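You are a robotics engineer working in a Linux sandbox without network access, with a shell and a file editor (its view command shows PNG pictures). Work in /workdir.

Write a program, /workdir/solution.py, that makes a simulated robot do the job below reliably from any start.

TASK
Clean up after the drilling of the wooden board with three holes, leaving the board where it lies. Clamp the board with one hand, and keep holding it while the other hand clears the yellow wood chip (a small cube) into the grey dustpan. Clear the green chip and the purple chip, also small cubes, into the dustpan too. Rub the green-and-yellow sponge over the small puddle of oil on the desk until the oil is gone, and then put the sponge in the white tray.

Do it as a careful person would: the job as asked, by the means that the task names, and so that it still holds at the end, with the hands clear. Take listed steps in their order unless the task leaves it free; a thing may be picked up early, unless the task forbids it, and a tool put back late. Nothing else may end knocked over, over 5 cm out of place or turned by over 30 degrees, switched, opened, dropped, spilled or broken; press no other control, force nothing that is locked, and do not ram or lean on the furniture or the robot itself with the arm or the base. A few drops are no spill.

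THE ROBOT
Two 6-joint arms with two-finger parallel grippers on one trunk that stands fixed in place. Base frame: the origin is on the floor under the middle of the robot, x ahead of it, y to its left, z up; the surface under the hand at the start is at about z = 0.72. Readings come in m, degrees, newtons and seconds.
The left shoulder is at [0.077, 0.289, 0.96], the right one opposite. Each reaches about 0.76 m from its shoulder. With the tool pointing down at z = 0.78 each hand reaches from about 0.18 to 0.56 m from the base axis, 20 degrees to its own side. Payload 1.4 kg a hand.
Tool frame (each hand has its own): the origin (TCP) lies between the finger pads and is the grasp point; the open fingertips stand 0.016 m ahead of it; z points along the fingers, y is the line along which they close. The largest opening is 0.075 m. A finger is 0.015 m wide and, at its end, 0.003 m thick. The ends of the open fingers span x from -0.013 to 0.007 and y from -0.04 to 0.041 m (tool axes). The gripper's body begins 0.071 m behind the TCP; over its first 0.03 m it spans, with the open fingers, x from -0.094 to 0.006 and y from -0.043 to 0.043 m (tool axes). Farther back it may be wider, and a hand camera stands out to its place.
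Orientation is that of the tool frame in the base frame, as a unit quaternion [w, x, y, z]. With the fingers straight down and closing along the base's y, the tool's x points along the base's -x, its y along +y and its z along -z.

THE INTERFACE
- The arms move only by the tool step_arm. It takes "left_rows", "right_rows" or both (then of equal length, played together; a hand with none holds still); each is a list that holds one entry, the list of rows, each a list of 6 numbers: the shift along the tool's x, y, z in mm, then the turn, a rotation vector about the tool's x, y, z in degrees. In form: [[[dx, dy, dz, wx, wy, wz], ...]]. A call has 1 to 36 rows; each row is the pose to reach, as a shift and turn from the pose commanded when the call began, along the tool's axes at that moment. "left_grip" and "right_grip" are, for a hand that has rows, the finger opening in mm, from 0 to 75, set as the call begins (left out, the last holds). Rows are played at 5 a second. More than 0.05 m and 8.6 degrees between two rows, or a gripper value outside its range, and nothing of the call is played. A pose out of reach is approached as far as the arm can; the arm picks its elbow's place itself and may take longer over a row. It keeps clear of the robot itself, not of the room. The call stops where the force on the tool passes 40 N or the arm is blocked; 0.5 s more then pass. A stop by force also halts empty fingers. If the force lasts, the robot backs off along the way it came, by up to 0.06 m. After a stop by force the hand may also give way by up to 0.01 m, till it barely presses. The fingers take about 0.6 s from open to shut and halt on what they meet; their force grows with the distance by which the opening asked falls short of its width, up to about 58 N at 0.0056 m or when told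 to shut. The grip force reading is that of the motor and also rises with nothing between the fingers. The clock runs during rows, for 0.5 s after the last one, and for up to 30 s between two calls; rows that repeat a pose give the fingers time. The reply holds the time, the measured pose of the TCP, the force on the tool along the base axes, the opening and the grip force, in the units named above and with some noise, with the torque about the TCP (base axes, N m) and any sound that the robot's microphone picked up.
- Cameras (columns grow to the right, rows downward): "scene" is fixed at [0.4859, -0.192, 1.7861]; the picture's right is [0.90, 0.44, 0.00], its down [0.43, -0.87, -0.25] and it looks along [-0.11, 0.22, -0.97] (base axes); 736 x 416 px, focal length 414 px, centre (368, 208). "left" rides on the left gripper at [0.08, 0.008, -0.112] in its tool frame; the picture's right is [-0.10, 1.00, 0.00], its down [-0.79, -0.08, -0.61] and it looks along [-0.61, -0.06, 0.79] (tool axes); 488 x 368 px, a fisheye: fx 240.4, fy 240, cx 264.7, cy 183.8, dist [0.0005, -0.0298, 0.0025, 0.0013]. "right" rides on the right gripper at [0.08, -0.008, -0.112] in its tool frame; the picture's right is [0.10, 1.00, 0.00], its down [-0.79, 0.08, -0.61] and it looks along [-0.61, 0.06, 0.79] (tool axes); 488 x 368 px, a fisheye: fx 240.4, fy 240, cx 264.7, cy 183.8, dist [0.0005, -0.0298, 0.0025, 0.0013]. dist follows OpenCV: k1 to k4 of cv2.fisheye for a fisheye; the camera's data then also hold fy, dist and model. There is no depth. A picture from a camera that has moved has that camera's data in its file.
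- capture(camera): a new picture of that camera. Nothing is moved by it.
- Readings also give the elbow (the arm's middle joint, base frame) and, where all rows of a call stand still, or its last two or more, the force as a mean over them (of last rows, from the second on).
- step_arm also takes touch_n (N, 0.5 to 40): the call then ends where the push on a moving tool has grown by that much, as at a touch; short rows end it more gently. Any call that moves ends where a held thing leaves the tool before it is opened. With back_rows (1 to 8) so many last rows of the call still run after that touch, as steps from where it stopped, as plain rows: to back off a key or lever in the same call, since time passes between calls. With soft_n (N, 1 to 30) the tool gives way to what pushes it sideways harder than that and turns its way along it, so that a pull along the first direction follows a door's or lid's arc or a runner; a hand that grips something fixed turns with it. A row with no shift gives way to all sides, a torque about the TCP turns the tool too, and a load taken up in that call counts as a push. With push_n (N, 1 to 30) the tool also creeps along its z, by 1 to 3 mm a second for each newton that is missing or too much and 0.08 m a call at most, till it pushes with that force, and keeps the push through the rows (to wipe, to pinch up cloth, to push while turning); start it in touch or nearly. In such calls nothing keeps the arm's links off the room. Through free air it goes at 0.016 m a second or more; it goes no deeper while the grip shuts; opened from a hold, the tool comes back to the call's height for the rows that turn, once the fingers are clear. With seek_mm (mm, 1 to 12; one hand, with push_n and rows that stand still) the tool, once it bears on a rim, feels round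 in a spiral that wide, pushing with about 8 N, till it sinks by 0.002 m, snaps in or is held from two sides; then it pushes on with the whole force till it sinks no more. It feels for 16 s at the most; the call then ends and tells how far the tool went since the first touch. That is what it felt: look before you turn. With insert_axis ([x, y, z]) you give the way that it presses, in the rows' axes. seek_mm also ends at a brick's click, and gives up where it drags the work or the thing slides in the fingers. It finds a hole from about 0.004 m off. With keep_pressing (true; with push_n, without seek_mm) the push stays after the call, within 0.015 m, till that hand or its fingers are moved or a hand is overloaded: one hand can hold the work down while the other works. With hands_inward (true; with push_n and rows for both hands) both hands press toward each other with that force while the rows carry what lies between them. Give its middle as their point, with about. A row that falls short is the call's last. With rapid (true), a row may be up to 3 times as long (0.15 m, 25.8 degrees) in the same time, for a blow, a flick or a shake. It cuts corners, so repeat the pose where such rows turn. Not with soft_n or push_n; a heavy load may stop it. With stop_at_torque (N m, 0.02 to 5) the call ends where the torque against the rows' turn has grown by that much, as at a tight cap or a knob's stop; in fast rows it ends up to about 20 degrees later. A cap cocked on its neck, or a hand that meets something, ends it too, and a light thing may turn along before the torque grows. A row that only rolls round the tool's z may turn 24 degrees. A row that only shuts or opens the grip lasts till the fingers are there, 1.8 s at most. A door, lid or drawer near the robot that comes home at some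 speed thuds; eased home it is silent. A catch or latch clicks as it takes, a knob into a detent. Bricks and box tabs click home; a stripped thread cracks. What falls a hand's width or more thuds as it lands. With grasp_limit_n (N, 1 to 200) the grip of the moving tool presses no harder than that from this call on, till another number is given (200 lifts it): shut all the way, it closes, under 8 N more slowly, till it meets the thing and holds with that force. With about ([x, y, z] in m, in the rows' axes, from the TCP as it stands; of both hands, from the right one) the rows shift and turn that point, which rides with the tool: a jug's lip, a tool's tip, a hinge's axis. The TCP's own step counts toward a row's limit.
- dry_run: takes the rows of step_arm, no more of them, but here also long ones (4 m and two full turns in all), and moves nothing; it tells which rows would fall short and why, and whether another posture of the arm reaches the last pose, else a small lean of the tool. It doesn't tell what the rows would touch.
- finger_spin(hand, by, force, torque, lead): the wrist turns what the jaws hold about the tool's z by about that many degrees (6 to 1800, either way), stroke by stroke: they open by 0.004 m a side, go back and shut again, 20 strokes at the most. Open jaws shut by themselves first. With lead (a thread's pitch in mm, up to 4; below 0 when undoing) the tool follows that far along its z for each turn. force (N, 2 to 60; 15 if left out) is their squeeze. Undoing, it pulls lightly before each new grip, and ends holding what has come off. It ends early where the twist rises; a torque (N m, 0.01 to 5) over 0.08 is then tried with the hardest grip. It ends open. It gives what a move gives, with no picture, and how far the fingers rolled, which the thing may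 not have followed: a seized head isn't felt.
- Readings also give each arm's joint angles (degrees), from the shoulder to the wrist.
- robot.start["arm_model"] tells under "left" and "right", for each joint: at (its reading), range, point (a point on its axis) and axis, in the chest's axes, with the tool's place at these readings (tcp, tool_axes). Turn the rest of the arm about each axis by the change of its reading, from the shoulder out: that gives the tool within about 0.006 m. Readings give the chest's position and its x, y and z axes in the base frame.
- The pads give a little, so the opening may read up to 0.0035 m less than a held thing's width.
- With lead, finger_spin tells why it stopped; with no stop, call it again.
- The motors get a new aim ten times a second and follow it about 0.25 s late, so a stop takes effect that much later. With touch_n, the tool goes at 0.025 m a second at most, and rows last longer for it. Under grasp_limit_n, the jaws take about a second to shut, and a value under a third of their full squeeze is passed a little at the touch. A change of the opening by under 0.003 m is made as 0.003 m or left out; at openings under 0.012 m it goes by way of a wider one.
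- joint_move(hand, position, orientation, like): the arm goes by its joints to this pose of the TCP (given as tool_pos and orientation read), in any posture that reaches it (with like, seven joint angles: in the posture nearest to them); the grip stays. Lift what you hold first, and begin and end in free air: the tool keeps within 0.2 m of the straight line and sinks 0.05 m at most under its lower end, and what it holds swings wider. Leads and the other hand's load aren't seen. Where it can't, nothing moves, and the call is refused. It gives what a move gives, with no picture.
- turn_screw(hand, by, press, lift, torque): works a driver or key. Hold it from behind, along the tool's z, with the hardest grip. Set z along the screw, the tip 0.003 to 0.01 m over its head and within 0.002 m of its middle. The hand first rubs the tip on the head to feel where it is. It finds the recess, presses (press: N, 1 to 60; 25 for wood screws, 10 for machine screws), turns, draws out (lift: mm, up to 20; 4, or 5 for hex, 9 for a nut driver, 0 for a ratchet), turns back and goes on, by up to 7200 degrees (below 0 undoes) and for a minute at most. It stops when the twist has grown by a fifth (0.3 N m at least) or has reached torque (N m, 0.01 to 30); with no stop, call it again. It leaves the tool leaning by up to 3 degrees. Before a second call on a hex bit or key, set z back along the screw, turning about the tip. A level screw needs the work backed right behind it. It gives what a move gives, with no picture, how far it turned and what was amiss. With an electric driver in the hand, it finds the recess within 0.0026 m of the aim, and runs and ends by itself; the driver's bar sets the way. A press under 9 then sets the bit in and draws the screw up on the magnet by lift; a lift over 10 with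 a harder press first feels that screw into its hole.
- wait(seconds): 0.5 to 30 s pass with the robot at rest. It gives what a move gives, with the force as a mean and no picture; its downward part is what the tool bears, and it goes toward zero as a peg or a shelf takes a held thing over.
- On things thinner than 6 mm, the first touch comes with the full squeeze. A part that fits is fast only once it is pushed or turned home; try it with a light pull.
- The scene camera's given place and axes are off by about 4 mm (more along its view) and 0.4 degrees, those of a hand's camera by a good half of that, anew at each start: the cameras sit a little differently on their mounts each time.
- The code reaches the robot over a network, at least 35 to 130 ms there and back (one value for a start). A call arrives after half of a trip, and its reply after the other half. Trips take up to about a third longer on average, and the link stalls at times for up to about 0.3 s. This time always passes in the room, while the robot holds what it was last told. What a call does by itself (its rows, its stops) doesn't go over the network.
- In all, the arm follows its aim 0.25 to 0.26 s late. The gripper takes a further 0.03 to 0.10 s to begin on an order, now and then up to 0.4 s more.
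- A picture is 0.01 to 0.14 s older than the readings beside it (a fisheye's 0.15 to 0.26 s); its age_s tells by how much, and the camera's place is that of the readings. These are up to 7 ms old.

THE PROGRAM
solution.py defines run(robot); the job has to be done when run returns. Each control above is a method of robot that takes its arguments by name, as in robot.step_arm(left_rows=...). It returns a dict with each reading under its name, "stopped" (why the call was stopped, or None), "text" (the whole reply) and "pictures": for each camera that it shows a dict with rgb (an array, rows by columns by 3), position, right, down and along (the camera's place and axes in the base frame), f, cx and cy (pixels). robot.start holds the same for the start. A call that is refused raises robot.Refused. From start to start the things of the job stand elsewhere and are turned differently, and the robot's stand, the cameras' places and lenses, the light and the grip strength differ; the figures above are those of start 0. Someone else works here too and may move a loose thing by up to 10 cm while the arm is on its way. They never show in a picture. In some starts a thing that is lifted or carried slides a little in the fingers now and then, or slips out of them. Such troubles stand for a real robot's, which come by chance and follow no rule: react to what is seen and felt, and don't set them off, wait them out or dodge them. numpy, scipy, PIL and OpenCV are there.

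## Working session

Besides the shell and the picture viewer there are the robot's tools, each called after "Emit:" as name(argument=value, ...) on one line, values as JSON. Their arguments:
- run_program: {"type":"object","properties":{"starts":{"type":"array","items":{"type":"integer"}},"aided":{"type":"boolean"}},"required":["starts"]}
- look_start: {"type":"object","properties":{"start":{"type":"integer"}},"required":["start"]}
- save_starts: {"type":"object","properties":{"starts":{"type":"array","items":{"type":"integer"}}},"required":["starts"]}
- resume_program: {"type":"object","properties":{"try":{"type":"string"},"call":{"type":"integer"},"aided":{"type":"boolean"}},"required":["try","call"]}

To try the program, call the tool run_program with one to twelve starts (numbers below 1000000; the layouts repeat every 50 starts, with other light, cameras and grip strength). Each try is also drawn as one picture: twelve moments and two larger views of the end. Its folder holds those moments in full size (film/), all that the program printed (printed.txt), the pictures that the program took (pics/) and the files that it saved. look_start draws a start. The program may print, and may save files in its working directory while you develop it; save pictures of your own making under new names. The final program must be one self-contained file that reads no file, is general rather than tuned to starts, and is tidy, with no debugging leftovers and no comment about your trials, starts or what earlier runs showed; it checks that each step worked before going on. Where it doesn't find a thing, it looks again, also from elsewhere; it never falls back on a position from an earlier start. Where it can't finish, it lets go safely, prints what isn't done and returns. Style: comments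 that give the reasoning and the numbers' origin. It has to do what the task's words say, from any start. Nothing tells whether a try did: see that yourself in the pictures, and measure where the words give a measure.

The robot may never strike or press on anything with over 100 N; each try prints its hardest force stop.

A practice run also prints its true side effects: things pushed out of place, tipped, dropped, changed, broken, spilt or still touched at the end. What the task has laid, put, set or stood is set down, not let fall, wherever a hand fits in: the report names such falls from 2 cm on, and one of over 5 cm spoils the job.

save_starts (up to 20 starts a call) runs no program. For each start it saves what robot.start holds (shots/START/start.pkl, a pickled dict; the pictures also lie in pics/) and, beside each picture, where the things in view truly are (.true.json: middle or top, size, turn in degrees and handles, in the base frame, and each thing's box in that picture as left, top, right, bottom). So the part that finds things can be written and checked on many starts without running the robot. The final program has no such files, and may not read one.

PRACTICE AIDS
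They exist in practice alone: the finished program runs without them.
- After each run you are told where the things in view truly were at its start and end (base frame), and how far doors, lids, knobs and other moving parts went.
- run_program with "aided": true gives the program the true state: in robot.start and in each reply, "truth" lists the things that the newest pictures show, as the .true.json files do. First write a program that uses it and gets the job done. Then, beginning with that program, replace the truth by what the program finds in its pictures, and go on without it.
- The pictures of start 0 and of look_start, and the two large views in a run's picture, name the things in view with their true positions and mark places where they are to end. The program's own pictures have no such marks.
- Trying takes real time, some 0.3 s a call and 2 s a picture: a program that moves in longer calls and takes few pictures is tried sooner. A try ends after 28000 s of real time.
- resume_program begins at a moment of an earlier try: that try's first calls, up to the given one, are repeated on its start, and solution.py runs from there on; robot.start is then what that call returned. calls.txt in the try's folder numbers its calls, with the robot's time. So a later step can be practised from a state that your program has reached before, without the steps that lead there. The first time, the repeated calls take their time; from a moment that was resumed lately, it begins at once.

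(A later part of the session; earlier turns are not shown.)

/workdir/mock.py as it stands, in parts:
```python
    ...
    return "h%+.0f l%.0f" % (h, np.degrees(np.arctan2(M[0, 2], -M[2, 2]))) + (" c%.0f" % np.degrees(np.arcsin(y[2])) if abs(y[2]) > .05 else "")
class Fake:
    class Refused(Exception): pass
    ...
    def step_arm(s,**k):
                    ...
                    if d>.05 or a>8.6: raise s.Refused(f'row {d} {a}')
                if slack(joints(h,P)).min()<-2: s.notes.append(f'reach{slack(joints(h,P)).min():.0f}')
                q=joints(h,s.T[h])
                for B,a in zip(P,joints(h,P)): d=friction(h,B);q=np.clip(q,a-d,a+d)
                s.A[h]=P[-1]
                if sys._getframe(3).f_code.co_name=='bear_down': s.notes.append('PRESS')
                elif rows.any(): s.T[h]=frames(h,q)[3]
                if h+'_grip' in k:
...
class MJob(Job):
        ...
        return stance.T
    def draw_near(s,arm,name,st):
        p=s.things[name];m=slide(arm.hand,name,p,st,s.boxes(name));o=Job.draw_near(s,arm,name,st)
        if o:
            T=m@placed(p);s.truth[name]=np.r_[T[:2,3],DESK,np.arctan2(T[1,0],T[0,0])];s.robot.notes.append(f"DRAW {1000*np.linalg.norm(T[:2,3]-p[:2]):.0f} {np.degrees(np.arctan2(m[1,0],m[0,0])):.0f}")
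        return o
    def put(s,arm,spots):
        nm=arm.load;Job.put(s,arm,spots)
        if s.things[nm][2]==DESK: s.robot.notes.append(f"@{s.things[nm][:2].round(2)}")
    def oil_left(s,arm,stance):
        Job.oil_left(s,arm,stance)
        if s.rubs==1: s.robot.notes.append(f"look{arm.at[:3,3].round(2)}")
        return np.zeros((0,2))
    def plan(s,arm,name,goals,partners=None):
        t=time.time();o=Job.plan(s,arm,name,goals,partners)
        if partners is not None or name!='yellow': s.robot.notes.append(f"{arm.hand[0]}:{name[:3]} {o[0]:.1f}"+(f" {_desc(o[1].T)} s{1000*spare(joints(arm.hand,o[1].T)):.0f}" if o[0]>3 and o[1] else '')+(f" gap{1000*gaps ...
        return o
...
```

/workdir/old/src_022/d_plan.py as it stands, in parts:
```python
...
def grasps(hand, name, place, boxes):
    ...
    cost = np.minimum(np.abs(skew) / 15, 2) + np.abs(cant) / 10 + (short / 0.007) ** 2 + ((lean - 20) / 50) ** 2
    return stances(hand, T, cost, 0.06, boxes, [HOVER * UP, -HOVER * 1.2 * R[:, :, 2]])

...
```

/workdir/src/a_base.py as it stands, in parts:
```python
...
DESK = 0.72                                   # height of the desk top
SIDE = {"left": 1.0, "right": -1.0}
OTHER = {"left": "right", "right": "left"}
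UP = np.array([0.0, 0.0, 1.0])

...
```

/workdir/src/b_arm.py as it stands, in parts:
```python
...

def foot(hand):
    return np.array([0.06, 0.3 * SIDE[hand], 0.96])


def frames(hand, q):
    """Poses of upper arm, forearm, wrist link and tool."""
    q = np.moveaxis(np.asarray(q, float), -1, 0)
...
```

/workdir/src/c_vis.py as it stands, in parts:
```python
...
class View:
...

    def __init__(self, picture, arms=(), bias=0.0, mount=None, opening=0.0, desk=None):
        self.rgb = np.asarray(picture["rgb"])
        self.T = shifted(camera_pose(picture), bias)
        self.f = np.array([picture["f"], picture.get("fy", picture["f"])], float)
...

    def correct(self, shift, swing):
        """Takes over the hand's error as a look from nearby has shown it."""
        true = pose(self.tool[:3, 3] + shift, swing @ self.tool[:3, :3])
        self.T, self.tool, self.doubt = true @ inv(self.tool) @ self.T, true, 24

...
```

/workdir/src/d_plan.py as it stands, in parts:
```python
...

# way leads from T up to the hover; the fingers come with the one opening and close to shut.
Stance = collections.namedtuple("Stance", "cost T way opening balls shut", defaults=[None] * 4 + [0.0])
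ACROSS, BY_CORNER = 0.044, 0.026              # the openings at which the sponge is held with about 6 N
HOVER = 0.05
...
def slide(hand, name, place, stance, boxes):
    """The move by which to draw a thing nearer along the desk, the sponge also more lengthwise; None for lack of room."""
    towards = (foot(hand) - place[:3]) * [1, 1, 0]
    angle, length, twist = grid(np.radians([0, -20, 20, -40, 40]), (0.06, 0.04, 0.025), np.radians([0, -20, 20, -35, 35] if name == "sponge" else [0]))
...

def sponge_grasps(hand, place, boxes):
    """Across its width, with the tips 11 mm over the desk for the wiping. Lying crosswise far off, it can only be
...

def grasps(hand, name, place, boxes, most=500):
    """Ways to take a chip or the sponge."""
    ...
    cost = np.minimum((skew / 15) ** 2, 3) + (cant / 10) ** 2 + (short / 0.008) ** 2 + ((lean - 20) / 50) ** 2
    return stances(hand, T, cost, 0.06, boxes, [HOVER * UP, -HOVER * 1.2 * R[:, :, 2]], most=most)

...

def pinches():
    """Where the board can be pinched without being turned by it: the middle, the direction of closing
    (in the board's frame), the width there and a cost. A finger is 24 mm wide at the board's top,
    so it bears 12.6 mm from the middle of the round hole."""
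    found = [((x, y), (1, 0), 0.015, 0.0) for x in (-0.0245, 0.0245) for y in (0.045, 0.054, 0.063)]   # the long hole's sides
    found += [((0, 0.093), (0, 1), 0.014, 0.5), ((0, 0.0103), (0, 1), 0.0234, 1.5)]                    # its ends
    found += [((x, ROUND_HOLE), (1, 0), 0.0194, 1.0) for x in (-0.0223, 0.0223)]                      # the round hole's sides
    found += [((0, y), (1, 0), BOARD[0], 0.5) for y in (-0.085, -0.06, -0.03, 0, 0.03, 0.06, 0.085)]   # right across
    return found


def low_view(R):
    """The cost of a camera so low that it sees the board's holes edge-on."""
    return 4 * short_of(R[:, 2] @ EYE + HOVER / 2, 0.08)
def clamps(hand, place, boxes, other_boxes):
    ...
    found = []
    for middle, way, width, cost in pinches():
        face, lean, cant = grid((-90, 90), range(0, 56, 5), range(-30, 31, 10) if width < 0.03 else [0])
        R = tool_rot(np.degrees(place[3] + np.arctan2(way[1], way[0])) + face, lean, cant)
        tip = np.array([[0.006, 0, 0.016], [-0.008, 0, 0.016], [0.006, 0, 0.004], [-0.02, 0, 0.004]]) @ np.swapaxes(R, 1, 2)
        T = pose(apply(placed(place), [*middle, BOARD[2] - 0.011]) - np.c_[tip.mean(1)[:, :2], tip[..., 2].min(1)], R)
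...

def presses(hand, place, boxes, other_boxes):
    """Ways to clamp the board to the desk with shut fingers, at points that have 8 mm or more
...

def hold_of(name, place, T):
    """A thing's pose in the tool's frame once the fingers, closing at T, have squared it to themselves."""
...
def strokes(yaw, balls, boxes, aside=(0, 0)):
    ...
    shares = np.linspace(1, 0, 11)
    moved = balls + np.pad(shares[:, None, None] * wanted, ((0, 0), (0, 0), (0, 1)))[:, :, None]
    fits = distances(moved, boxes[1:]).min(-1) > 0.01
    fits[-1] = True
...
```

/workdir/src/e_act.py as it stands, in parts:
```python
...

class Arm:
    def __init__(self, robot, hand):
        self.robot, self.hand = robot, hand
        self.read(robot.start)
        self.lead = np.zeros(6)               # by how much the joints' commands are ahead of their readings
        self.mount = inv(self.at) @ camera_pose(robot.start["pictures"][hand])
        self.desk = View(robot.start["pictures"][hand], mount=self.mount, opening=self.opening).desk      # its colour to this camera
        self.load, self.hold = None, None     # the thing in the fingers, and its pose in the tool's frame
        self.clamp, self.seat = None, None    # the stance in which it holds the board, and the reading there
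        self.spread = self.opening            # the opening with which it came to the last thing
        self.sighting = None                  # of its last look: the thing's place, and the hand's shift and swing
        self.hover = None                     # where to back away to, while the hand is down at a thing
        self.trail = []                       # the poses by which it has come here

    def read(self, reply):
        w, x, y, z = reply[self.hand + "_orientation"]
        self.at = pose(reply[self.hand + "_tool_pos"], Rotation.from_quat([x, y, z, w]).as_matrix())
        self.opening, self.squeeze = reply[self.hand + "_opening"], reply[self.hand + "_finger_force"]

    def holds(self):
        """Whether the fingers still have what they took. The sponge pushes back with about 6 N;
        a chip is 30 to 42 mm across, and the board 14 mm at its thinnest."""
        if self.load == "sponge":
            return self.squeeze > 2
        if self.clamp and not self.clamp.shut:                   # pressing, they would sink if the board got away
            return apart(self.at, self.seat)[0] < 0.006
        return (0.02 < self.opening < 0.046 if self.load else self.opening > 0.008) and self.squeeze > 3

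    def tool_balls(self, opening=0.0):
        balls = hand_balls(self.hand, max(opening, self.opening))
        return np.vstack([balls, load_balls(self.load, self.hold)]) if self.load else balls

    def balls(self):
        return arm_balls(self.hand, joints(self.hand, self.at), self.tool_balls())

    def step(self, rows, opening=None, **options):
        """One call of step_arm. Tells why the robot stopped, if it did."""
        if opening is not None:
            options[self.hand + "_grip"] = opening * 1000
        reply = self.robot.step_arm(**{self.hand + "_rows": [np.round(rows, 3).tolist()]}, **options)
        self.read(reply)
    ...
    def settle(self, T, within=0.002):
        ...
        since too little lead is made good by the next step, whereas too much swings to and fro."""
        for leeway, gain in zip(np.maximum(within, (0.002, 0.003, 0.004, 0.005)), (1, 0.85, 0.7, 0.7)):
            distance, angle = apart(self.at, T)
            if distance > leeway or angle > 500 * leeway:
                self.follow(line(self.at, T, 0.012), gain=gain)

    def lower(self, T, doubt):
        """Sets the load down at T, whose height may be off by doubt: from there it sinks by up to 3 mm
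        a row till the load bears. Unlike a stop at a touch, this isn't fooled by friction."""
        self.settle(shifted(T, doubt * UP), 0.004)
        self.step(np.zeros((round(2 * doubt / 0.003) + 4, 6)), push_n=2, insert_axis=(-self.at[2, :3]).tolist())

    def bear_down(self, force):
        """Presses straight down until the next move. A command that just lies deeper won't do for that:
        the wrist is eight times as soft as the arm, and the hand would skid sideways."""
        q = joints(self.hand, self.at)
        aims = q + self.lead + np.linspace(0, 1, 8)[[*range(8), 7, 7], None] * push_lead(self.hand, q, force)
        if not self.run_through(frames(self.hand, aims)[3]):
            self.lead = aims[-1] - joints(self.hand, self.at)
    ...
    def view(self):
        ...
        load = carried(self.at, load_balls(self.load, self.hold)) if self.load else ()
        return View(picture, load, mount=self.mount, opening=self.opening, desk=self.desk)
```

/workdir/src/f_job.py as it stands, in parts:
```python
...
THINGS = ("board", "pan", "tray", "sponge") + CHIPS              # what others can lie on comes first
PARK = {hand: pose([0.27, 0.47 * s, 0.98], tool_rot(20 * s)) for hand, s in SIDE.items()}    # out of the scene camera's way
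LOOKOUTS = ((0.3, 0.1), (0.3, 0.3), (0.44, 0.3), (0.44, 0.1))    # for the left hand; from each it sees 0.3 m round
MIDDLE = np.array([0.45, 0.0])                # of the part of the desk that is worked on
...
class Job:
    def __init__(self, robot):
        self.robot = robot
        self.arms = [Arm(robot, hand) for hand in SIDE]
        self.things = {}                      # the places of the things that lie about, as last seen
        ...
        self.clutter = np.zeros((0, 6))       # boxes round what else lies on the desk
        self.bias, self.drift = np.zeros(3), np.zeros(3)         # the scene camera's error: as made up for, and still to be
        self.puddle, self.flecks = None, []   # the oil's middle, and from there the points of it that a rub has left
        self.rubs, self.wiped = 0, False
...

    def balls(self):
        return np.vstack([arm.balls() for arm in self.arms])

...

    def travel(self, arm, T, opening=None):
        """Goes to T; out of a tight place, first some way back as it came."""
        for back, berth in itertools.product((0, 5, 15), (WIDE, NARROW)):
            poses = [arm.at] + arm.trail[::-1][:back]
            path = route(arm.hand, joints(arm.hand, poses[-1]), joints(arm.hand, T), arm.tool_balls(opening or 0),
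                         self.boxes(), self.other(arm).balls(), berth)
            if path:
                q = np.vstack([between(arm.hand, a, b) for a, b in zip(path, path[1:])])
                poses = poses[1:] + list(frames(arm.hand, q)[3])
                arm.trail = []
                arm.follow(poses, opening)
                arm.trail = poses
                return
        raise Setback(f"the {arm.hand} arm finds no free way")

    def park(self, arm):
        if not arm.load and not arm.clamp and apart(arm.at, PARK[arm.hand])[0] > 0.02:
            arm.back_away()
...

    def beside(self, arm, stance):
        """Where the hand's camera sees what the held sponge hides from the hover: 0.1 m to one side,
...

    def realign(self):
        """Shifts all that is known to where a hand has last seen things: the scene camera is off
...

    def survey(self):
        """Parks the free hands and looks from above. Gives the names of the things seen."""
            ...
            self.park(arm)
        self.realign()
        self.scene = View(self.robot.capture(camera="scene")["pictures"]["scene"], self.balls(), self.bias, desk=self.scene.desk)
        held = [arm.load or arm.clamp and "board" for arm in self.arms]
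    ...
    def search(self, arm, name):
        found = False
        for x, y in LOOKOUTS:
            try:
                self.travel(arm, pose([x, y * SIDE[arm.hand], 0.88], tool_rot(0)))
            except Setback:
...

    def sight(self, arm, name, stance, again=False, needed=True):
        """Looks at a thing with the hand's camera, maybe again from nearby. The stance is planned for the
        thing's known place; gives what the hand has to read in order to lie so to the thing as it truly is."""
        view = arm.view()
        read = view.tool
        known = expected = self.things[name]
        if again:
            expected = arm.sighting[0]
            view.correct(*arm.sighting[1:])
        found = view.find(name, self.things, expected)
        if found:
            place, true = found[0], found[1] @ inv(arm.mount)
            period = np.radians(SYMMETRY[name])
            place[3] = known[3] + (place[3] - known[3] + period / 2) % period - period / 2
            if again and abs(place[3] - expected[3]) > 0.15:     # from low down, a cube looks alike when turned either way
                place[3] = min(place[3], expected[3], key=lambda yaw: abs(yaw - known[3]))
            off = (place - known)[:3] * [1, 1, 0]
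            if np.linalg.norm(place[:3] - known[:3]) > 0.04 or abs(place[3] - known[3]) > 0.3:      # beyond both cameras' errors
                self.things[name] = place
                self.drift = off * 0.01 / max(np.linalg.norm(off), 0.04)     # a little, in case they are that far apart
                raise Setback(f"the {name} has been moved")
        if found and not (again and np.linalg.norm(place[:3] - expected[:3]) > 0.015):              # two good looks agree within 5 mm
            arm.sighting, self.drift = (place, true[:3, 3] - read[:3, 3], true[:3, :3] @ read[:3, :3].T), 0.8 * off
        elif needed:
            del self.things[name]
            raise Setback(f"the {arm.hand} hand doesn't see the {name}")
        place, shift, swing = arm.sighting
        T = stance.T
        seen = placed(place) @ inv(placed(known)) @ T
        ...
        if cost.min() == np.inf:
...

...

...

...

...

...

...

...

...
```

```bash
cd /workdir && cp -r src old/src_042 && python - <<'E'
import re
from ed import *
for f in ('b_arm','d_plan'):
    p=f'src/{f}.py';s=open(p).read()
    s=s.replace('''def foot(hand):
    return np.array([0.06, 0.3 * SIDE[hand], 0.96])


''','')
    s=s.replace('foot(hand)','arm.foot').replace('SIDE[hand]','arm.side').replace('(hand, ','(arm, ')
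    open(p,'w').write(s)
p='src/e_act.py';s=open(p).read();s=s.replace('(self.hand, ','(self, ');open(p,'w').write(s)
p='src/f_job.py';s=open(p).read()
s=s.replace('SIDE[arm.hand]','arm.side').replace('PARK[arm.hand]','arm.rest').replace('PARK[holder.hand]','holder.rest')
s=re.sub(r'\((arm|holder|taker)\.hand, ',r'(\1, ',s)
open(p,'w').write(s)

sub('a','''SIDE = {"left": 1.0, "right": -1.0}
OTHER = {"left": "right", "right": "left"}
''','')
sub('b','''"""Poses of upper arm, forearm, wrist link and tool."""''','''"""Poses of upper arm, forearm, wrist link and tool."""''')
block('e','class Arm:','    def holds(self)','''class Arm:
    """Its poses are given as the scene camera has things. The readings differ from that by up to 45 mm, which
    near the end of the reach decides; so the whole arm is taken to be shifted by what its own camera shows."""

    def __init__(self, robot, hand):
        self.robot, self.hand, self.side = robot, hand, 1 if hand == "left" else -1
        self.read(robot.start)
        self.error, self.errors = np.zeros(3), {}                # that shift: as taken now, and as last seen at each thing
        self.sighting = None                  # of its last look: how far the thing was turned, and the hand's true tilt
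        self.lead = np.zeros(6)               # by how much the joints' commands are ahead of their readings
        self.mount = inv(self.at) @ camera_pose(robot.start["pictures"][hand])
        self.desk = View(robot.start["pictures"][hand], mount=self.mount, opening=self.opening).desk      # its colour to this camera
        self.load, self.hold = None, None     # the thing in the fingers, and its pose in the tool's frame
        self.clamp, self.seat = None, None    # the stance in which it holds the board, and the reading there
        self.spread = self.opening            # the opening with which it came to the last thing
        self.hover = None                     # where to back away to, while the hand is down at a thing
        self.trail = []                       # the joint angles by which it has come here

    @property
    def at(self):
        return shifted(self.reading, self.error)

    @property
    def foot(self):
        return self.error + [0.06, 0.3 * self.side, 0.96]

    @property
    def rest(self):
        """A pose out of the scene camera's way."""
        return pose(self.foot + [0.21, 0.17 * self.side, 0.02], tool_rot(20 * self.side))

    def read(self, reply):
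        w, x, y, z = reply[self.hand + "_orientation"]
        self.reading = pose(reply[self.hand + "_tool_pos"], Rotation.from_quat([x, y, z, w]).as_matrix())
        self.opening, self.squeeze = reply[self.hand + "_opening"], reply[self.hand + "_finger_force"]

    def attend(self, name):
        """Reckons with the error last seen at this thing. Part of it changes with the posture, so for
        a new thing it is the mean so far, with one more of none."""
        if self.hover is None:
            self.error = self.errors.get(name, sum(self.errors.values(), np.zeros(3)) / (len(self.errors) + 1))

''')
sub('e','return apart(self.at, self.seat)[0] < 0.006','return apart(self.reading, self.seat)[0] < 0.006')
sub('e','''        for leeway, gain in zip(np.maximum(within, (0.002, 0.003, 0.004, 0.005)), (1, 0.85, 0.7, 0.7)):
            distance, angle = apart(self.at, T)
            if distance > leeway or angle > 500 * leeway:
                self.follow(line(self.at, T, 0.012), gain=gain)
''','''        before = np.inf
        for leeway, gain in zip(np.maximum(within, (0.002, 0.003, 0.004, 0.005)), (1, 0.85, 0.7, 0.7)):
            distance, angle = apart(self.at, T)
            if distance > max(0.8 * before, 0.007):              # it bears on something; more would only press harder
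                return
            if distance > leeway or angle > 500 * leeway:
                self.follow(line(self.at, T, 0.012), gain=gain)
            before = distance
''')
sub('e','return View(picture, load, mount=self.mount,','return View(picture, load, self.error, mount=self.mount,')
sub('c','def __init__(self, picture, arms=(), bias=0.0,','def __init__(self, picture, arms=(), error=0.0,')
sub('c','shifted(camera_pose(picture), bias)','shifted(camera_pose(picture), error)')
sub('c','''    def correct(self, shift, swing):
        """Takes over the hand's error as a look from nearby has shown it."""
        true = pose(self.tool[:3, 3] + shift, swing @ self.tool[:3, :3])
''','''    def correct(self, tilt):
        """Takes over the hand's true tilt as a look from nearby has shown it."""
        true = pose(self.tool[:3, 3], tilt @ self.tool[:3, :3])
''')
sub('d','''        balls = arm_balls(arm, q, tool_balls)
        desk, robot = (distances(balls[:, :-len(LINKS[0])], part).min(1) for part in (boxes[:1] + boxes[len(FIXED):], FIXED[1:]))
        return''','''        balls = arm_balls(arm, q, tool_balls)
        desk = distances(balls[:, :-len(LINKS[0])], boxes[:1] + boxes[len(FIXED):]).min(1)
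        robot = distances(moved_by(balls[:, :-len(LINKS[0])], -arm.error), FIXED[1:]).min(1)
        return''')
sub('b','''def hand_balls(arm''','''def moved_by(balls, shift):
    return balls + np.insert(shift, 3, 0, axis=-1)


def hand_balls(arm''')
sub('d','''    moved = balls + np.pad(shares[:, None, None] * wanted, ((0, 0), (0, 0), (0, 1)))[:, :, None]
    fits = distances(moved, boxes[1:])''','''    fits = distances(moved_by(balls, (shares[:, None, None] * wanted)[:, :, None]), boxes[1:])''')

sub('f','''PARK = {hand: pose([0.27, 0.47 * s, 0.98], tool_rot(20 * s)) for hand, s in SIDE.items()}    # out of the scene camera's way
''','')
sub('f','for hand in SIDE]','for hand in ("left", "right")]')
sub('f','''        self.bias, self.drift = np.zeros(3), np.zeros(3)         # the scene camera's error: as made up for, and still to be
''','')
block('f','    def realign(self)','    def survey','')
sub('f','''        self.realign()
        self.scene = View(self.robot.capture(camera="scene")["pictures"]["scene"], self.balls(), self.bias, desk''','''        self.scene = View(self.robot.capture(camera="scene")["pictures"]["scene"], self.balls(), desk''')
sub('f','''        self.unclamp(other)
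        self.realign()
''','''        self.unclamp(other)
''')
sub('f','arm.clamp, arm.seat = stance, arm.at','arm.clamp, arm.seat = stance, arm.reading')
sub('f','''    def balls(self):
''','''    def in_the_way(self, arm, balls=None):
        """What an arm has to keep GUARD off, of the other one as it is or as these balls have it: the robot
        goes by the readings, and they mustn't truly touch either."""
        other = self.other(arm)
        balls = other.balls() if balls is None else balls
        return np.concatenate([moved_by(balls, arm.error - other.error), balls - [0, 0, 0, GUARD]], -2)

    def balls(self):
''')
block('f','    def travel(self','    def park','''    def travel(self, arm, T, opening=None):
        """Goes to T; out of a tight place, first some way back as it came."""
        for back, berth in itertools.product((0, 5, 15), (WIDE, NARROW)):
            retreat = [joints(arm, arm.at)] + arm.trail[::-1][:back]
            path = route(arm, retreat[-1], joints(arm, T), arm.tool_balls(opening or 0), self.boxes(), self.in_the_way(arm), berth)
            if path:
                trail = retreat[1:] + [q for a, b in zip(path, path[1:]) for q in between(arm, a, b)]
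                arm.trail = []
                arm.follow(frames(arm, trail)[3], opening)
                arm.trail = trail
                return
        raise Setback(f"the {arm.hand} arm finds no free way")

''')
sub('f','''    def beside(self''','''    def lookout(self, arm, stance):
        """Where to take the first look from: room permitting 40 mm over the hover, since the hand may be that low."""
        T = shifted(hover_of(stance), np.outer((0.04, 0.02, 0), UP))
        q = joints(arm, T)
        room = gaps(self.in_the_way(arm)[None], arm_balls(arm, q, arm.tool_balls(stance.opening)))[0]
        return T[np.argmin(np.minimum(crowding(room), 9) + strain(q) + [0, 1, 3])]

    def beside(self''')
block('f','    def sight(self','    # ------------------------------------------------------------ planning','''    def sight(self, arm, name, stance, again=False, needed=True):
        """Looks at a thing with the hand's camera, maybe again from nearby, and puts what it is off down
        to the arm's error. Gives the pose in which the hand lies to the thing as the stance has it."""
        view = arm.view()
        read, known = view.tool, self.things[name]
        twist, tilt = arm.sighting if again else (0.0, None)
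        if again:
            view.correct(tilt)
        found = view.find(name, self.things, known + [0, 0, 0, twist])
        if found:
            place, true = found[0], found[1] @ inv(arm.mount)
            period = np.radians(SYMMETRY[name])
            off, turned = (place - known)[:3], (place[3] - known[3] + period / 2) % period - period / 2
            if again and abs(turned - twist) > 0.15:             # from low down, a cube looks alike when turned either way
                turned = min(turned, twist, key=abs)
            if np.linalg.norm(off) > 0.04 or abs(off[2]) > 0.01 or abs(turned) > 0.3:               # beyond both cameras' errors
                self.things[name] = place
                arm.errors[name] = arm.error - off * [1, 1, 0] * 0.015 / max(np.linalg.norm(off), 0.04)     # a little, in case it isn't
                raise Setback(f"the {name} has been moved")
        if found and not (again and np.linalg.norm(off) > 0.015):                                   # two good looks agree within 5 mm
            arm.error = arm.errors[name] = arm.error + true[:3, 3] - read[:3, 3] - off
            twist, tilt = arm.sighting = (turned, true[:3, :3] @ read[:3, :3].T)
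        elif needed:
            del self.things[name]
            raise Setback(f"the {arm.hand} hand doesn't see the {name}")
        T = stance.T
        seen = placed(known + [0, 0, 0, twist]) @ inv(placed(known)) @ T
        # A few degrees matter less than reach and room: near their ends, the turn is left out.
        turns = Rotation.from_rotvec(np.outer((1, 0.5, 0), rotvec(tilt.T @ seen[:3, :3] @ T[:3, :3].T))).as_matrix()
        options = pose(seen[:3, 3], turns @ T[:3, :3])
        q = joints(arm, np.stack([options, shifted(options, stance.way)], 1))
        room = gaps(self.in_the_way(arm)[None], arm_balls(arm, q, arm.tool_balls()).reshape(3, -1, 4))[0]
        cost = [0, 0.3, 1.2] + 6 * short_of(room - GUARD, 0.03) + strain(q).max(1)
        cost[(slack(q).min(1) < 0) | (room < GUARD - 0.003)] = np.inf
        if cost.min() == np.inf:
            raise Setback(f"as the {arm.hand} hand sees the {name}, it can't get there this way")
        return options[cost.argmin()]

''')
E
grep -n "other(arm).balls\|other.balls\|partner.balls\|other_balls\|pairing\|foot(\|PARK\|SIDE\|\.hand" src/f_job.py src/d_plan.py | grep -v Setback | cut -c1-200
```

```text
src/f_job.py:32:        balls = other.balls() if balls is None else balls
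src/f_job.py:182:    def placing(self, arm, name, hold, spots, other_balls):
src/f_job.py:186:        cost = self.costs(options) + crowding(gaps(other_balls[None], bulk(options))[0])
src/f_job.py:189:    def pairing(self, picks, partners):
src/f_job.py:196:            partners = [Stance(0, self.other(arm).at, balls=self.other(arm).balls())]
src/f_job.py:201:        total = self.pairing(picks, partners)
src/f_job.py:211:                puts = [self.placing(arm, name, hold, spots, partner.balls) for spots in goals]
src/f_job.py:216:                if (route(arm, park, there, empty, self.boxes(), partner.balls)
src/f_job.py:217:                        and route(arm, there, on, np.vstack([empty, load_balls(name, hold)]), self.boxes(name), partner.balls)):
src/f_job.py:227:            if best[0] > EASY + extra + self.handover(arm, name):
src/f_job.py:248:            away = [(x, y) - foot(hand)[:2] for hand in (taker, arm.hand)]
src/f_job.py:252:                cost += self.pairing(picks, partners).min() + 2 * np.linalg.norm(away[1]) + extra
src/f_job.py:262:        extra = self.handover(arm, name) + 10 * self.set_down.count(name)
src/f_job.py:275:        tight = np.minimum(crowding(gaps(self.other(arm).balls()[None], bulk(options))[0]), 5) if options else []
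src/f_job.py:301:            if gaps(other.balls()[None], stance.balls[None])[0, 0] < GUARD + 0.01:
src/f_job.py:357:        stance = self.placing(arm, name, arm.hold, spots, self.other(arm).balls())
src/f_job.py:461:            stance = self.placing(arm, "sponge", arm.hold, wipe_spots(self.puddle, self.boxes()), self.other(arm).balls())
```

```bash
cd /workdir && python - <<'E'
from ed import *
sub('f','''        other = self.other(arm)
        balls = other.balls() if balls is None else balls
        return np.concatenate([moved_by(balls, arm.error - other.error), balls - [0, 0, 0, GUARD]], -2)
''','''        other = self.other(arm)
        balls, off = other.balls() if balls is None else balls, arm.error - other.error
        return np.concatenate([moved_by(balls, off)] + [balls - [0, 0, 0, GUARD]] * bool(np.linalg.norm(off) > GUARD), -2)
''')
sub('f','def placing(self, arm, name, hold, spots, other_balls):','def placing(self, arm, name, hold, spots, other_balls=None):')
sub('f','crowding(gaps(other_balls[None], bulk(options))[0])','crowding(gaps(self.in_the_way(arm, other_balls)[None], bulk(options))[0])')
sub('f','''    def pairing(self, picks, partners):
        return self.costs(picks)[:, None] + self.costs(partners) + crowding(gaps(bulk(picks), bulk(partners)))''',
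'''    def pairing(self, arm, picks, partners):
        return self.costs(picks)[:, None] + self.costs(partners) + crowding(gaps(bulk(picks), self.in_the_way(arm, bulk(partners))))''')
sub('f','''        if partners is None:
            partners = [''','''        arm.attend(name)
        if partners is None:
            partners = [''')
sub('f','total = self.pairing(picks, partners)','total = self.pairing(arm, picks, partners)')
sub('f','''                empty = hand_balls(arm, pick.opening)
                if (route(arm, park, there, empty, self.boxes(), partner.balls)
                        and route(arm, there, on, np.vstack([empty, load_balls(name, hold)]), self.boxes(name), partner.balls)):''',
'''                empty, other = hand_balls(arm, pick.opening), self.in_the_way(arm, partner.balls)
                if (route(arm, park, there, empty, self.boxes(), other)
                        and route(arm, there, on, np.vstack([empty, load_balls(name, hold)]), self.boxes(name), other)):''')
sub('f','away = [(x, y) - foot(hand)[:2] for hand in (taker, arm.hand)]','away = [(x, y) - each.foot[:2] for each in (taker, arm)]')
sub('f','cost += self.pairing(picks, partners)','cost += self.pairing(taker, picks, partners)')
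sub('f','''        options = kind(arm, self''','''        arm.attend("board")
        options = kind(arm, self''')
sub('f','gaps(self.other(arm).balls()[None], bulk(options))','gaps(self.in_the_way(arm)[None], bulk(options))')
sub('f','gaps(other.balls()[None], stance.balls[None])','gaps(self.in_the_way(arm)[None], stance.balls[None])')
sub('f','''    def put(self, arm, spots):
        """Sets the load down at the best of the spots, and looks where it lies."""
        name = arm.load
        stance = self.placing(arm, name, arm.hold, spots, self.other(arm).balls())''','''    def put(self, arm, spots, vessel=None):
        """Sets the load down at the best of the spots, and looks where it lies."""
        name = arm.load
        arm.attend(vessel)
        stance = self.placing(arm, name, arm.hold, spots)''')
sub('f','self.put(arm, self.chip_spots(arm, name))','self.put(arm, self.chip_spots(arm, name), "pan")')
sub('f','tray_spots(self.things["tray"]))\n        if not','tray_spots(self.things["tray"]), "tray")\n        if not')
sub('f','''            stance = self.placing(arm, "sponge", arm.hold, wipe_spots(self.puddle, self.boxes()), self.other(arm).balls())''',
'''            arm.attend("oil")
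            stance = self.placing(arm, "sponge", arm.hold, wipe_spots(self.puddle, self.boxes()))''')
sub('f','''            self.sight(arm, "tray", stance, again=True, needed=False)          # to tell if it has been moved meanwhile
''','''            error = arm.error                 # from here the sponge hides too much to steer by, but a move would show
            self.sight(arm, "tray", stance, again=True, needed=False)
            arm.error = error
''')
sub('f','''        """Goes to the stance, steered by a look from the hover and another from halfway down."""
        self.tried.append(stance.T)
        arm.spread = stance.opening
        self.travel(arm, hover_of(stance), arm.spread)
''','''        """Goes to the stance, steered by a look from above and another from halfway down from the hover."""
        self.tried.append(stance.T)
        arm.attend(name)
        arm.spread = stance.opening
        self.travel(arm, self.lookout(arm, stance), arm.spread)
''')
sub('f','''        found = False
        for x, y in LOOKOUTS:''','''        found = False
        arm.attend(name)
        for x, y in LOOKOUTS:''')
# fix 1: two looks at the stains
block('f','    def oil_left','    # ------------------------------------------------------------ the steps','''    def oil_left(self, arm, stance):
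        """Takes the sponge out of the scene camera's way, and gives the points of oil that this sees. The edge of
        the arm's shadow may look the same, but it moves: what shows has to show again with the hand elsewhere."""
        far, angle = grid((0.13, 0.17, 0.21), YAWS)
        T = shifted(hover_of(stance), far[:, None] * turn(2, angle)[..., 0])
        cost = 10 * np.linalg.norm(T[:, :2, 3] - MIDDLE, axis=1)             # over the desk, in case it slips
        options = stances(arm, T, cost, arm.opening, self.boxes(), [0 * UP], load_balls("sponge", arm.hold))
        aside = [option.T for option in options if not self.scene.hides(option.balls, self.puddle)]

        def look():
            self.travel(arm, next((T for T in aside if apart(T, arm.at)[0] > 0.1), arm.rest))
            self.survey()
            return self.scene.stains(self.things, self.puddle)

        points = look()
        if len(points):
            points = points[np.linalg.norm(points[:, None] - look(), axis=2).min(1, initial=np.inf) < 0.002]
        return points

''')
# fix 2: cant only where the inner finger has the long hole's length for room
sub('d','''range(-30, 31, 10) if width < 0.03 else [0])''','''range(-30, 31, 10) if width < 0.03 else [0])''')
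E
sed -i 's/arm.side)/arm.side)/' src/f_job.py; grep -n "HOVER\b" src/*.py | wc -l; cat t75.py | head -30
```

```text
8
"""which widening of the pinch set helps"""
import sys
exec(open('mock.py').read().split("if __name__")[0])
from multiprocessing import Pool
def wide(hand,place,boxes,other,skews,cants,leans,depths):
    found=[]
    P=[p for p in pinches() if p[2]<.05]+[((x,y),(1,0),.015,0.3) for x in (-.0245,.0245) for y in (.038,.07)]+[((0,y),(1,0),BOARD[0],.5) for y in (-.092,-.085,-.06,-.03,0,.03,.06,.085,.092)]
    for middle,way,width,cost in P:
        face,skew,lean,cant,depth=grid((-90,90),skews if width<.05 else [0],leans,cants if width<.05 else [c for c in cants if abs(c)<=10],depths)
        R=tool_rot(np.degrees(place[3]+np.arctan2(way[1],way[0]))+face+skew,lean,cant)
        tip=np.array([[0.006,0,0.016],[-0.008,0,0.016],[0.006,0,0.004],[-0.02,0,0.004]])@np.swapaxes(R,1,2)
        T=pose(apply(placed(place),[*middle,BOARD[2]])-depth[:,None]*UP-np.c_[tip.mean(1)[:,:2],tip[...,2].min(1)],R)
        c=cost+((lean-25)/50)**2+low_view(R)+(skew/8)**2+(cant/10)**2+(depth<.01)
        for s in stances(hand,T,c,min(width+.021,.075),boxes,[HOVER*UP],tip_boxes=other,most=5000):
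            found.append(s._replace(balls=arm_balls(hand,joints(hand,s.T),hand_balls(hand,width)),shut=width))
    return found
L=np.arange(0,56,5)
SETS=dict(base=([0],[0],L,[.011]),lean=([0],[0],np.arange(-20,66,5),[.011]),cant=([0],[0,-10,10,-20,20],L,[.011]),skew=([0,-8,8],[0],L,[.011]),both=([0,-8,8],[0,-10,10,-20,20],L,[.011]))
def one(n):
    global r
    r=Fake(n);r.notes=[];j=MJob(r);j.truth=true_things(n);j.b0=j.balls();j.survey();out=f'{n}'
    picks=grasps('left','yellow',j.things['yellow'],j.boxes('yellow'),2000)
    picks=picks[:300]+picks[300::6]
    for k,S in SETS.items():
        cl=wide('right',j.things['board'],j.boxes(),j.boxes('board'),*S)
        if len(cl)>800:
            g=gaps(bulk(picks[::12]),bulk(cl)).max(0);cl=[cl[i] for i in np.argsort(-g)[:800]]
        g=gaps(bulk(picks),bulk(cl));tot=j.costs(picks)[:,None]+j.costs(cl)+crowding(g)
        a,b=np.unravel_index(tot.argmin() if tot.min()<np.inf else g.argmax(),g.shape)
        out+=f" | {k} {tot.min():.1f} g{g[a,b]*1000:.0f}"
```

```bash
cd /workdir && python - <<'E'
from ed import *
block('d','def pinches():','def low_view','''def pinches():
    """Where the board can be pinched without being turned by it: the middle, the direction out of the hole (degrees
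    in the board's frame), the width there, by how much the hand may be canted to lift the inner finger, and a cost.
    A finger is 24 mm wide at the board's top and wider above; only the long hole's length lets it sink deeper."""
    sides = ((1, 0), (-1, 180))
    found = [((0.0245 * s, y), out, 0.015, (-30, 30), 0.0) for s, out in sides for y in (0.045, 0.054, 0.063)]     # the long hole's sides
    found += [((0, 0.093), 90, 0.014, (-10, 30), 0.5), ((0, 0.0103), 90, 0.0234, (-10, 10), 1.5)]                  # its ends
    found += [((0.0223 * s, ROUND_HOLE), out, 0.0194, (0, 30), 1.0) for s, out in sides]                           # the round hole's sides
    found += [((0, y), 0, BOARD[0], (0, 0), 0.5) for y in (-0.085, -0.06, -0.03, 0, 0.03, 0.06, 0.085)]            # right across
    return found


''')
sub('d','''    for middle, way, width, cost in pinches():
        face, lean, cant = grid((-90, 90), range(0, 56, 5), range(-30, 31, 10) if width < 0.03 else [0])
        R = tool_rot(np.degrees(place[3] + np.arctan2(way[1], way[0])) + face, lean, cant)
''','''    for middle, out, width, (least, most), cost in pinches():
        face, lean, cant = grid((-1, 1), range(0, 56, 5), range(least, most + 1, 10))
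        R = tool_rot(np.degrees(place[3]) + out + 90 * face, lean, cant * face)
''')
block('d','def presses(','def hold_of','''def on_top(arm, points, boxes, other_boxes):
    """Ways to press on one of the points with shut fingers. The fingertips halt 5 mm over it."""
    index, heading, lean, roll = grid(range(len(points)), range(0, 360, 20), (20, 35, 50, 65), range(-90, 91, 45))
    R = tool_rot(heading, lean) @ turn(2, np.radians(roll))
    tips = grid((0.006, -0.008), (-0.003, 0.003), [0.016]).T @ np.swapaxes(R, 1, 2)
    T = pose(points[index.astype(int)] + 0.005 * UP - tips[np.arange(len(R)), tips[..., 2].argmin(1)], R)
    return stances(arm, T, ((lean - 20) / 50) ** 2 + (roll / 120) ** 2 + low_view(R), 0.0, boxes, [HOVER * UP], tip_boxes=other_boxes)


def presses(arm, place, boxes, other_boxes):
    """Ways to clamp the board to the desk, at points that have 8 mm or more of wood all round."""
    points = [(s * x, y, BOARD[2]) for s in (1, -1) for x, y in ((0.0235, -0.0915), (0.0235, 0.0915), (0.019, 0.01))]
    found = on_top(arm, apply(placed(place), points), boxes, other_boxes)
    return [stance._replace(balls=stance.balls[:len(stance.balls) // 2]) for stance in found]     # without the hover's


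''')
block('d','def grasps(','def pinches','''def chip_grasps(arm, place, boxes, most):
    """Best square on, with the tips 9 mm past the middle; askew, canted or short where nothing else goes.
    At 15 degrees askew the chip turns square, at 45 it is held by two edges; in between it may spring out."""
    faces, leans, cants = range(0, 360, 90), range(-30, 66, 5), (-10, 0, 10)
    face, skew, lean, cant, short = np.hstack([grid(faces, (-15, -8, 0, 8, 15), leans, cants, (0, 0.005, 0.01, 0.015)),
                                               grid(faces, [45], leans, cants, (0, 0.005))])
    R = tool_rot(np.degrees(place[3]) + face + skew, lean, cant)
    T = pose(place[:3] + CHIP / 2 * UP - R @ [-0.003, 0, 0.007] - R[:, :, 2] * short[:, None], R)
    cost = np.minimum((skew / 15) ** 2, 3) + (cant / 10) ** 2 + (short / 0.008) ** 2 + ((lean - 20) / 50) ** 2
    return stances(arm, T, cost, 0.06, boxes, [HOVER * UP, -HOVER * 1.2 * R[:, :, 2]], most=most)


def grasps(arm, name, place, boxes):
    """Ways to take a chip or the sponge and, where none is easy, to draw it nearer on the desk instead."""
    found = sponge_grasps(arm, place, boxes) if name == "sponge" else chip_grasps(arm, place, boxes)
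    if found and found[0].cost < 2 or place[2] != DESK:
        return found
    if name == "sponge":
        slight = [s._replace(shut=BY_CORNER, cost=s.cost + 6) for s in corner_grasps(arm, place, boxes)]
    else:                                     # pressing on a chip's top, the hand may lie flat and reaches 30 mm farther
        slight = [s._replace(cost=s.cost + 2) for s in on_top(arm, place[None, :3] + CHIP * UP, boxes, boxes)[:40]]
    slight = [s._replace(draw=slide(arm, name, place, s, boxes)) for s in slight]
    return found + [s for s in slight if s.draw is not None]


''')
block('d','def sponge_grasps(','def chip_grasps','''def sponge_grasps(arm, place, boxes):
    """Across its width, with the tips 11 mm over the desk for the wiping; off its middle only for room."""
    face, lean, x, y = grid((0, 180), range(0, 51, 5), (0, -0.012, 0.012, -0.024, 0.024), (0, -0.004, 0.004))
    R = tool_rot(np.degrees(place[3]) + face, lean)
    T = pose(apply(placed(place), np.c_[x, y, 0 * x + 0.019]) - R @ [-0.003, 0, 0.01], R)
    cost = ((lean - 20) / 40) ** 2 + np.abs(x) / 0.008 + np.abs(y) / 0.002
    return [s._replace(shut=ACROSS) for s in stances(arm, T, cost, 0.075, boxes, [HOVER * UP])]


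def corner_grasps(arm, place, boxes):
    """For a sponge that lies crosswise far off. Lifted like that, or dragged by its top, it would roll over."""
    x, y, lean = grid((1, -1), (1, -1), range(20, 51, 5))
    R = tool_rot(np.degrees(place[3] + np.arctan2(-y, -x)), lean)
    T = pose(apply(placed(place), np.c_[0.028 * x, 0.013 * y, 0 * x + 0.007]) - R @ [0.006, 0, 0.016], R)    # 24 mm in
    return [s._replace(shut=BY_CORNER) for s in stances(arm, T, ((lean - 35) / 30) ** 2, 0.075, boxes, [HOVER * UP])]


''')
sub('d','s._replace(shut=BY_CORNER, cost=s.cost + 6)','s._replace(cost=s.cost + 6)')
sub('d','def chip_grasps(arm, place, boxes, most):','def chip_grasps(arm, place, boxes):')
sub('d','[HOVER * UP, -HOVER * 1.2 * R[:, :, 2]], most=most)','[HOVER * UP, -HOVER * 1.2 * R[:, :, 2]])')
sub('d','def chip_grasps(arm, place, boxes):','def chip_grasps(arm, place, boxes, most=500):')
sub('d','[HOVER * UP, -HOVER * 1.2 * R[:, :, 2]])','[HOVER * UP, -HOVER * 1.2 * R[:, :, 2]], most=most)')
sub('d','''# way leads from T up to the hover; the fingers come with the one opening and close to shut.
Stance = collections.namedtuple("Stance", "cost T way opening balls shut", defaults=[None] * 4 + [0.0])''',
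'''# way leads from T up to the hover; the fingers come with the one opening and close to shut.
# With draw, the thing isn't lifted but only moved like that along the desk.
Stance = collections.namedtuple("Stance", "cost T way opening balls draw shut", defaults=[None] * 5 + [0.0])''')
sub('f','''            puts = [pick._replace(cost=0)]    # by a corner, the sponge is only drawn nearer
            if pick.shut != BY_CORNER:''','''            puts = [pick._replace(cost=0)]
            if pick.draw is None:''')
sub('f','''            picks = np.linalg.norm(away, axis=1).max() < 0.68 and grasps(taker, name, np.array([x, y, DESK, yaw]), boxes, 30)''',
'''            picks = np.linalg.norm(away, axis=1).max() < 0.68 and (
                sponge_grasps(taker, place, boxes) if name == "sponge" else chip_grasps(taker, place, boxes, 30))''')
sub('f','''            yaw = np.arctan2(away[0][1], away[0][0])             # square to the taker, the sponge lengthwise
''','''            place = np.array([x, y, DESK, np.arctan2(away[0][1], away[0][0])])     # square to the taker, the sponge lengthwise
''')
sub('f','[x, y, DESK, yaw + np.radians(a + b), cost','[x, y, DESK, place[3] + np.radians(a + b), cost')
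block('f','    def draw_near(','    def put(','''    def draw_near(self, arm, name, stance):
        self.approach(arm, name, stance)
        if name == "sponge":
            arm.grip(stance.shut, 20)
            arm.follow(line(arm.at, stance.draw @ arm.at, 0.006))
        else:
            arm.lower(shifted(stance.T, -0.005 * UP), 0.005, drag=stance.draw[:3, 3] * [1, 1, 0])
        arm.hover = shifted(arm.at, HOVER * UP)
        arm.grip(arm.spread)
        del self.things[name]

''')
sub('f','''                if self.draw_near(arm, name, pick):
                    continue
''','''                if pick.draw is not None:
                    self.draw_near(arm, name, pick)
                    continue
''')
sub('f','''            if not self.draw_near(arm, "sponge", pick):
                self.take(arm, "sponge", pick)
''','''            (self.take if pick.draw is None else self.draw_near)(arm, "sponge", pick)
''')
block('e','    def lower(','    def bear_down','''    def lower(self, T, doubt):
        """Sets the load down at T, whose height may be off by doubt."""
        self.settle(shifted(T, doubt * UP), 0.004)
        self.sink(2 * doubt)

    def sink(self, depth, drag=np.zeros(3)):
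        """Sinks by up to 3 mm a row till the hand bears lightly, and then drags along at that pace.
        Unlike a stop at a touch, this isn't fooled by friction."""
        shares = np.r_[np.zeros(round(depth / 0.003) + 4), np.linspace(0, 1, round(np.linalg.norm(drag) / 0.003))]
        self.step(np.outer(shares, [*(1000 * drag @ self.at[:3, :3]), 0, 0, 0]), push_n=2, insert_axis=(-self.at[2, :3]).tolist())

''')
sub('f','arm.lower(shifted(stance.T, -0.005 * UP), 0.005, drag=stance.draw[:3, 3] * [1, 1, 0])','arm.sink(0.012, stance.draw[:3, 3] * [1, 1, 0])')
import re
s=open('mock.py').read()
s=s.replace("class Fake:","import types\nSIDE={'left':1,'right':-1}\nH={h:types.SimpleNamespace(foot=np.array([.06,.3*v,.96]),side=v,error=np.zeros(3)) for h,v in SIDE.items()}\nclass Fake:")
s=s.replace("joints(h,","joints(H[h],").replace("friction(h,","friction(H[h],").replace("frames(h,","frames(H[h],").replace("joints(arm.hand,","joints(arm,")
i=s.index("    def draw_near");j=s.index("    def oil_left")
s=s[:i]+'''    def draw_near(s,arm,name,st):
        p=s.things[name];m=st.draw;Job.draw_near(s,arm,name,st)
        T=m@placed(p);s.truth[name]=np.r_[T[:2,3],DESK,np.arctan2(T[1,0],T[0,0])];s.robot.notes.append(f"DRAW {1000*np.linalg.norm(T[:2,3]-p[:2]):.0f} {np.degrees(np.arctan2(m[1,0],m[0,0])):.0f} {_desc(st.T)}")
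    def put(s,arm,spots,vessel=None):
        nm=arm.load;Job.put(s,arm,spots,vessel)
        if s.things[nm][2]==DESK: s.robot.notes.append(f"@{s.things[nm][:2].round(2)}")
'''+s[j:]
s=s.replace("        if s.rubs==1: s.robot.notes.append(f\"look{arm.at[:3,3].round(2)}\")\n","")
open('mock.py','w').write(s)
s=open('src/z_dev.py').read()
s=s.replace('lambda j, out, arm, name, st: out and note("DRAWN", name)','lambda j, out, arm, name, st: note("DRAWN", name, st.draw[:3, 3].round(3))').replace('lambda j, arm, spots: note("put"','lambda j, arm, *a: note("put"').replace('note("route", a[0],','note("route", a[0].hand,').replace('note("arrived", name))','note("arrived", name, "error", (1000 * arm.error).round()))')
open('src/z_dev.py','w').write(s)
E
export OMP_NUM_THREADS=1 OPENBLAS_NUM_THREADS=1; (timeout 560 python mock.py $(seq 0 2 49) > m0.txt 2>&1 &) ; timeout 560 python mock.py $(seq 1 2 49) > m1.txt 2>&1; sleep 20; cat m0.txt m1.txt | sort -n | grep -E "DRAW|PRESS|Setback|Not done|@|route|Error|line|reach" | cut -c1-260; cat m0.txt m1.txt | wc -l
```

```text
2 l:yel 8.5 h+2 l60 s26 gap18 [h+62 l25] | route0.042! 1s | route0.042! 1s | l:gre 0.7 | l:pur 2.9 | DRAW 25 0 h-130 l0 c50 | l:pur 5.2 h-22 l45 s28 | r:pur 2.1 | DRAW 60 0 h-0 l35 | l:pur 6.4 h-30 l45 s18 | r:pur 2.4 | @[ 0.3  -0.18] | l:pur 0.9 | r:spo 1.2 |
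3 l:yel 11.7 h-104 l40 c10 s16 gap39 [h+16 l59 c-30] | l:gre 0.6 | l:pur 2.9 | DRAW 60 0 h-130 l0 c50 | l:pur 1.0 | r:spo 1.2 | ok  7s
6 l:yel 8.8 h-47 l60 c10 s59 gap28 [h+73 l20 c10] | route0.042! 1s | l:gre 0.6 | l:pur 1.1 | r:spo 2.9 | ok  11s
10 l:yel 1.3 gap59 [h+88 l35] | l:gre 0.6 | l:pur 2.8 | DRAW 60 0 h+70 l-0 c-35 | l:pur 1.0 | r:spo 1.2 | ok  7s
11 l:yel 1.1 gap60 [h-0 l15] | l:gre 0.6 | l:pur 2.7 | DRAW 25 0 h-130 l-0 c35 | l:pur 13.8 h+20 l45 s3 | r:pur 2.2 | DRAW 25 0 h-39 l28 c24 | l:pur 6.3 h-17 l35 s14 | r:pur 5.3 h-10 l30 s14 | @[ 0.42 -0.03] | l:pur 0.6 | r:spo 1.2 | ok ['purple'] 11s
12 l:yel 10.5 h-84 l60 s23 gap21 [h+126 l17 c-30] | l:gre 0.6 | l:pur 2.9 | DRAW 60 0 h+70 l0 c-50 | l:pur 2.4 | DRAW 60 0 h+19 l28 c-24 | l:pur 0.7 | r:spo 1.2 | ok  7s
13 l:yel 1.4 gap55 [h+114 l35 c-10] | l:gre 0.6 | l:pur 4.3 h+70 l0 c-65 s30 | r:pur 3.2 h+130 l-0 c-50 s21 | DRAW 60 0 h+130 l-0 c-50 | l:pur 2.9 | DRAW 60 0 h+70 l0 c-50 | l:pur 2.4 | r:spo 3.9 h+93 l30 s11 | ok  9s
16 l:yel 0.9 gap55 [h+90 l40] | l:gre 0.6 | l:pur 2.9 | DRAW 60 0 h-130 l0 c50 | l:pur 0.9 | r:spo 1.4 | ok  6s
19 l:yel 1.3 gap62 [h+6 l20] | l:gre 0.7 | l:pur 2.9 | DRAW 60 0 h+70 l0 c-50 | l:pur 2.7 | DRAW 25 0 h-130 l-0 c35 | l:pur 8.0 h-5 l35 s17 | r:pur 8.9 h+25 l35 c10 s13 | r:spo 1.2 | ok  9s
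22 l:yel 12.1 h-32 l65 s11 gap54 [h+103 l32 c-20] | l:gre 0.6 | l:pur 2.7 | DRAW 60 0 h-110 l0 c35 | l:pur 1.4 | r:spo 6.0 h+32 l35 s35 | l:spo inf | DRAW 60 -35 h+32 l35 | r:spo 1.3 | ok  3s
24 l:yel 1.2 gap62 [h+33 l30] | l:gre 0.6 | l:pur 2.9 | DRAW 60 0 h-130 l0 c50 | l:pur 1.0 | r:spo 1.3 | ok  5s
25 l:yel 8.7 h-39 l55 s21 gap29 [h+6 l28 c30] | l:gre 0.6 | l:pur 2.9 | DRAW 60 0 h-130 l0 c50 | l:pur 1.6 | r:spo 6.0 h+33 l35 s45 | l:spo inf | DRAW 60 -35 h+33 l35 | r:spo 1.2 | ok  3s
27 l:yel 12.7 h-31 l50 s109 gap22 [h+89 l50 c-10] | l:gre 0.6 | l:pur 3.2 h+90 l0 c-50 s21 | DRAW 60 0 h+90 l0 c-50 | l:pur 3.1 h-33 l50 s23 | r:spo 1.4 | ok  3s
28 l:yel 17.7 h-49 l55 c10 s142 gap19 [h+78 l49 c30] | l:yel 3.4 h-57 l50 s118 gap38 [h-30 l0 c50] | PRESS | l:gre 0.6 | l:pur 2.9 | DRAW 60 0 h-130 l0 c50 | l:pur 1.3 | r:spo 1.2 | ok  11s
29 l:yel 1.7 gap61 [h+95 l40 c-10] | l:gre 0.6 | l:pur 0.8 | r:spo 6.0 h-38 l35 s52 | l:spo inf | DRAW 60 -35 h-38 l35 | r:spo 1.5 | ok  7s
30 l:yel inf | l:yel 3.4 h-43 l45 s42 gap37 [h-10 l0 c50] | PRESS | l:gre 0.8 | l:pur 3.9 h+70 l0 c-65 s18 | DRAW 60 0 h+70 l0 c-65 | l:pur 2.9 | DRAW 60 0 h-130 l0 c50 | l:pur 1.2 | r:spo 6.0 h-40 l35 s54 | l:spo inf | DRAW 40 35 h-40 l35 | r:spo 1.3 | ok  10
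32 l:yel 2.3 gap52 [h+99 l35 c-10] | l:gre 0.6 | l:pur 2.2 | DRAW 60 0 h+19 l28 c-24 | l:pur 0.6 | r:spo 1.3 | ok  10s
33 l:yel 5.6 h-71 l55 s126 gap45 [h-18 l23 c30] | l:gre 0.8 | l:pur 2.9 | DRAW 60 0 h-90 l0 c50 | l:pur 1.1 | r:spo 1.3 | ok  3s
35 l:yel 8.6 h-27 l60 s104 gap19 [h+93 l20 c10] | route0.042! 1s | route0.042! 1s | l:gre 0.6 | l:pur 1.3 | r:spo 1.2 | ok  13s
39 l:yel inf | l:yel 3.3 h-42 l45 s91 gap37 [h-10 l0 c50] | PRESS | l:gre 0.6 | l:pur 2.9 | DRAW 60 0 h-130 l0 c50 | l:pur 1.6 | r:spo 1.2 | ok  10s
43 l:yel 2.5 gap62 [h+57 l35] | l:gre 0.8 | l:pur 3.0 | DRAW 60 0 h-130 l0 c50 | l:pur 1.6 | r:spo 1.2 | ok  7s
44 l:yel inf | l:yel 3.4 h-55 l40 s84 gap35 [h-10 l0 c50] | PRESS | l:gre 0.6 | l:pur 2.2 | DRAW 60 0 h+39 l28 c-24 | l:pur 0.9 | r:spo 1.4 | ok  9s
46 l:yel 1.2 gap60 [h+64 l25] | l:gre 2.0 | l:pur 2.9 | DRAW 60 0 h-110 l0 c50 | l:pur 2.2 | DRAW 60 0 h-99 l28 c24 | l:pur 1.0 | r:spo 1.4 | ok  7s
49 l:yel 4.4 h-38 l60 s23 gap45 [h+97 l35 c-10] | l:gre 0.7 | l:pur 2.9 | DRAW 60 0 h-130 l0 c50 | l:pur 2.0 | r:spo 1.2 | ok  5s
50
```

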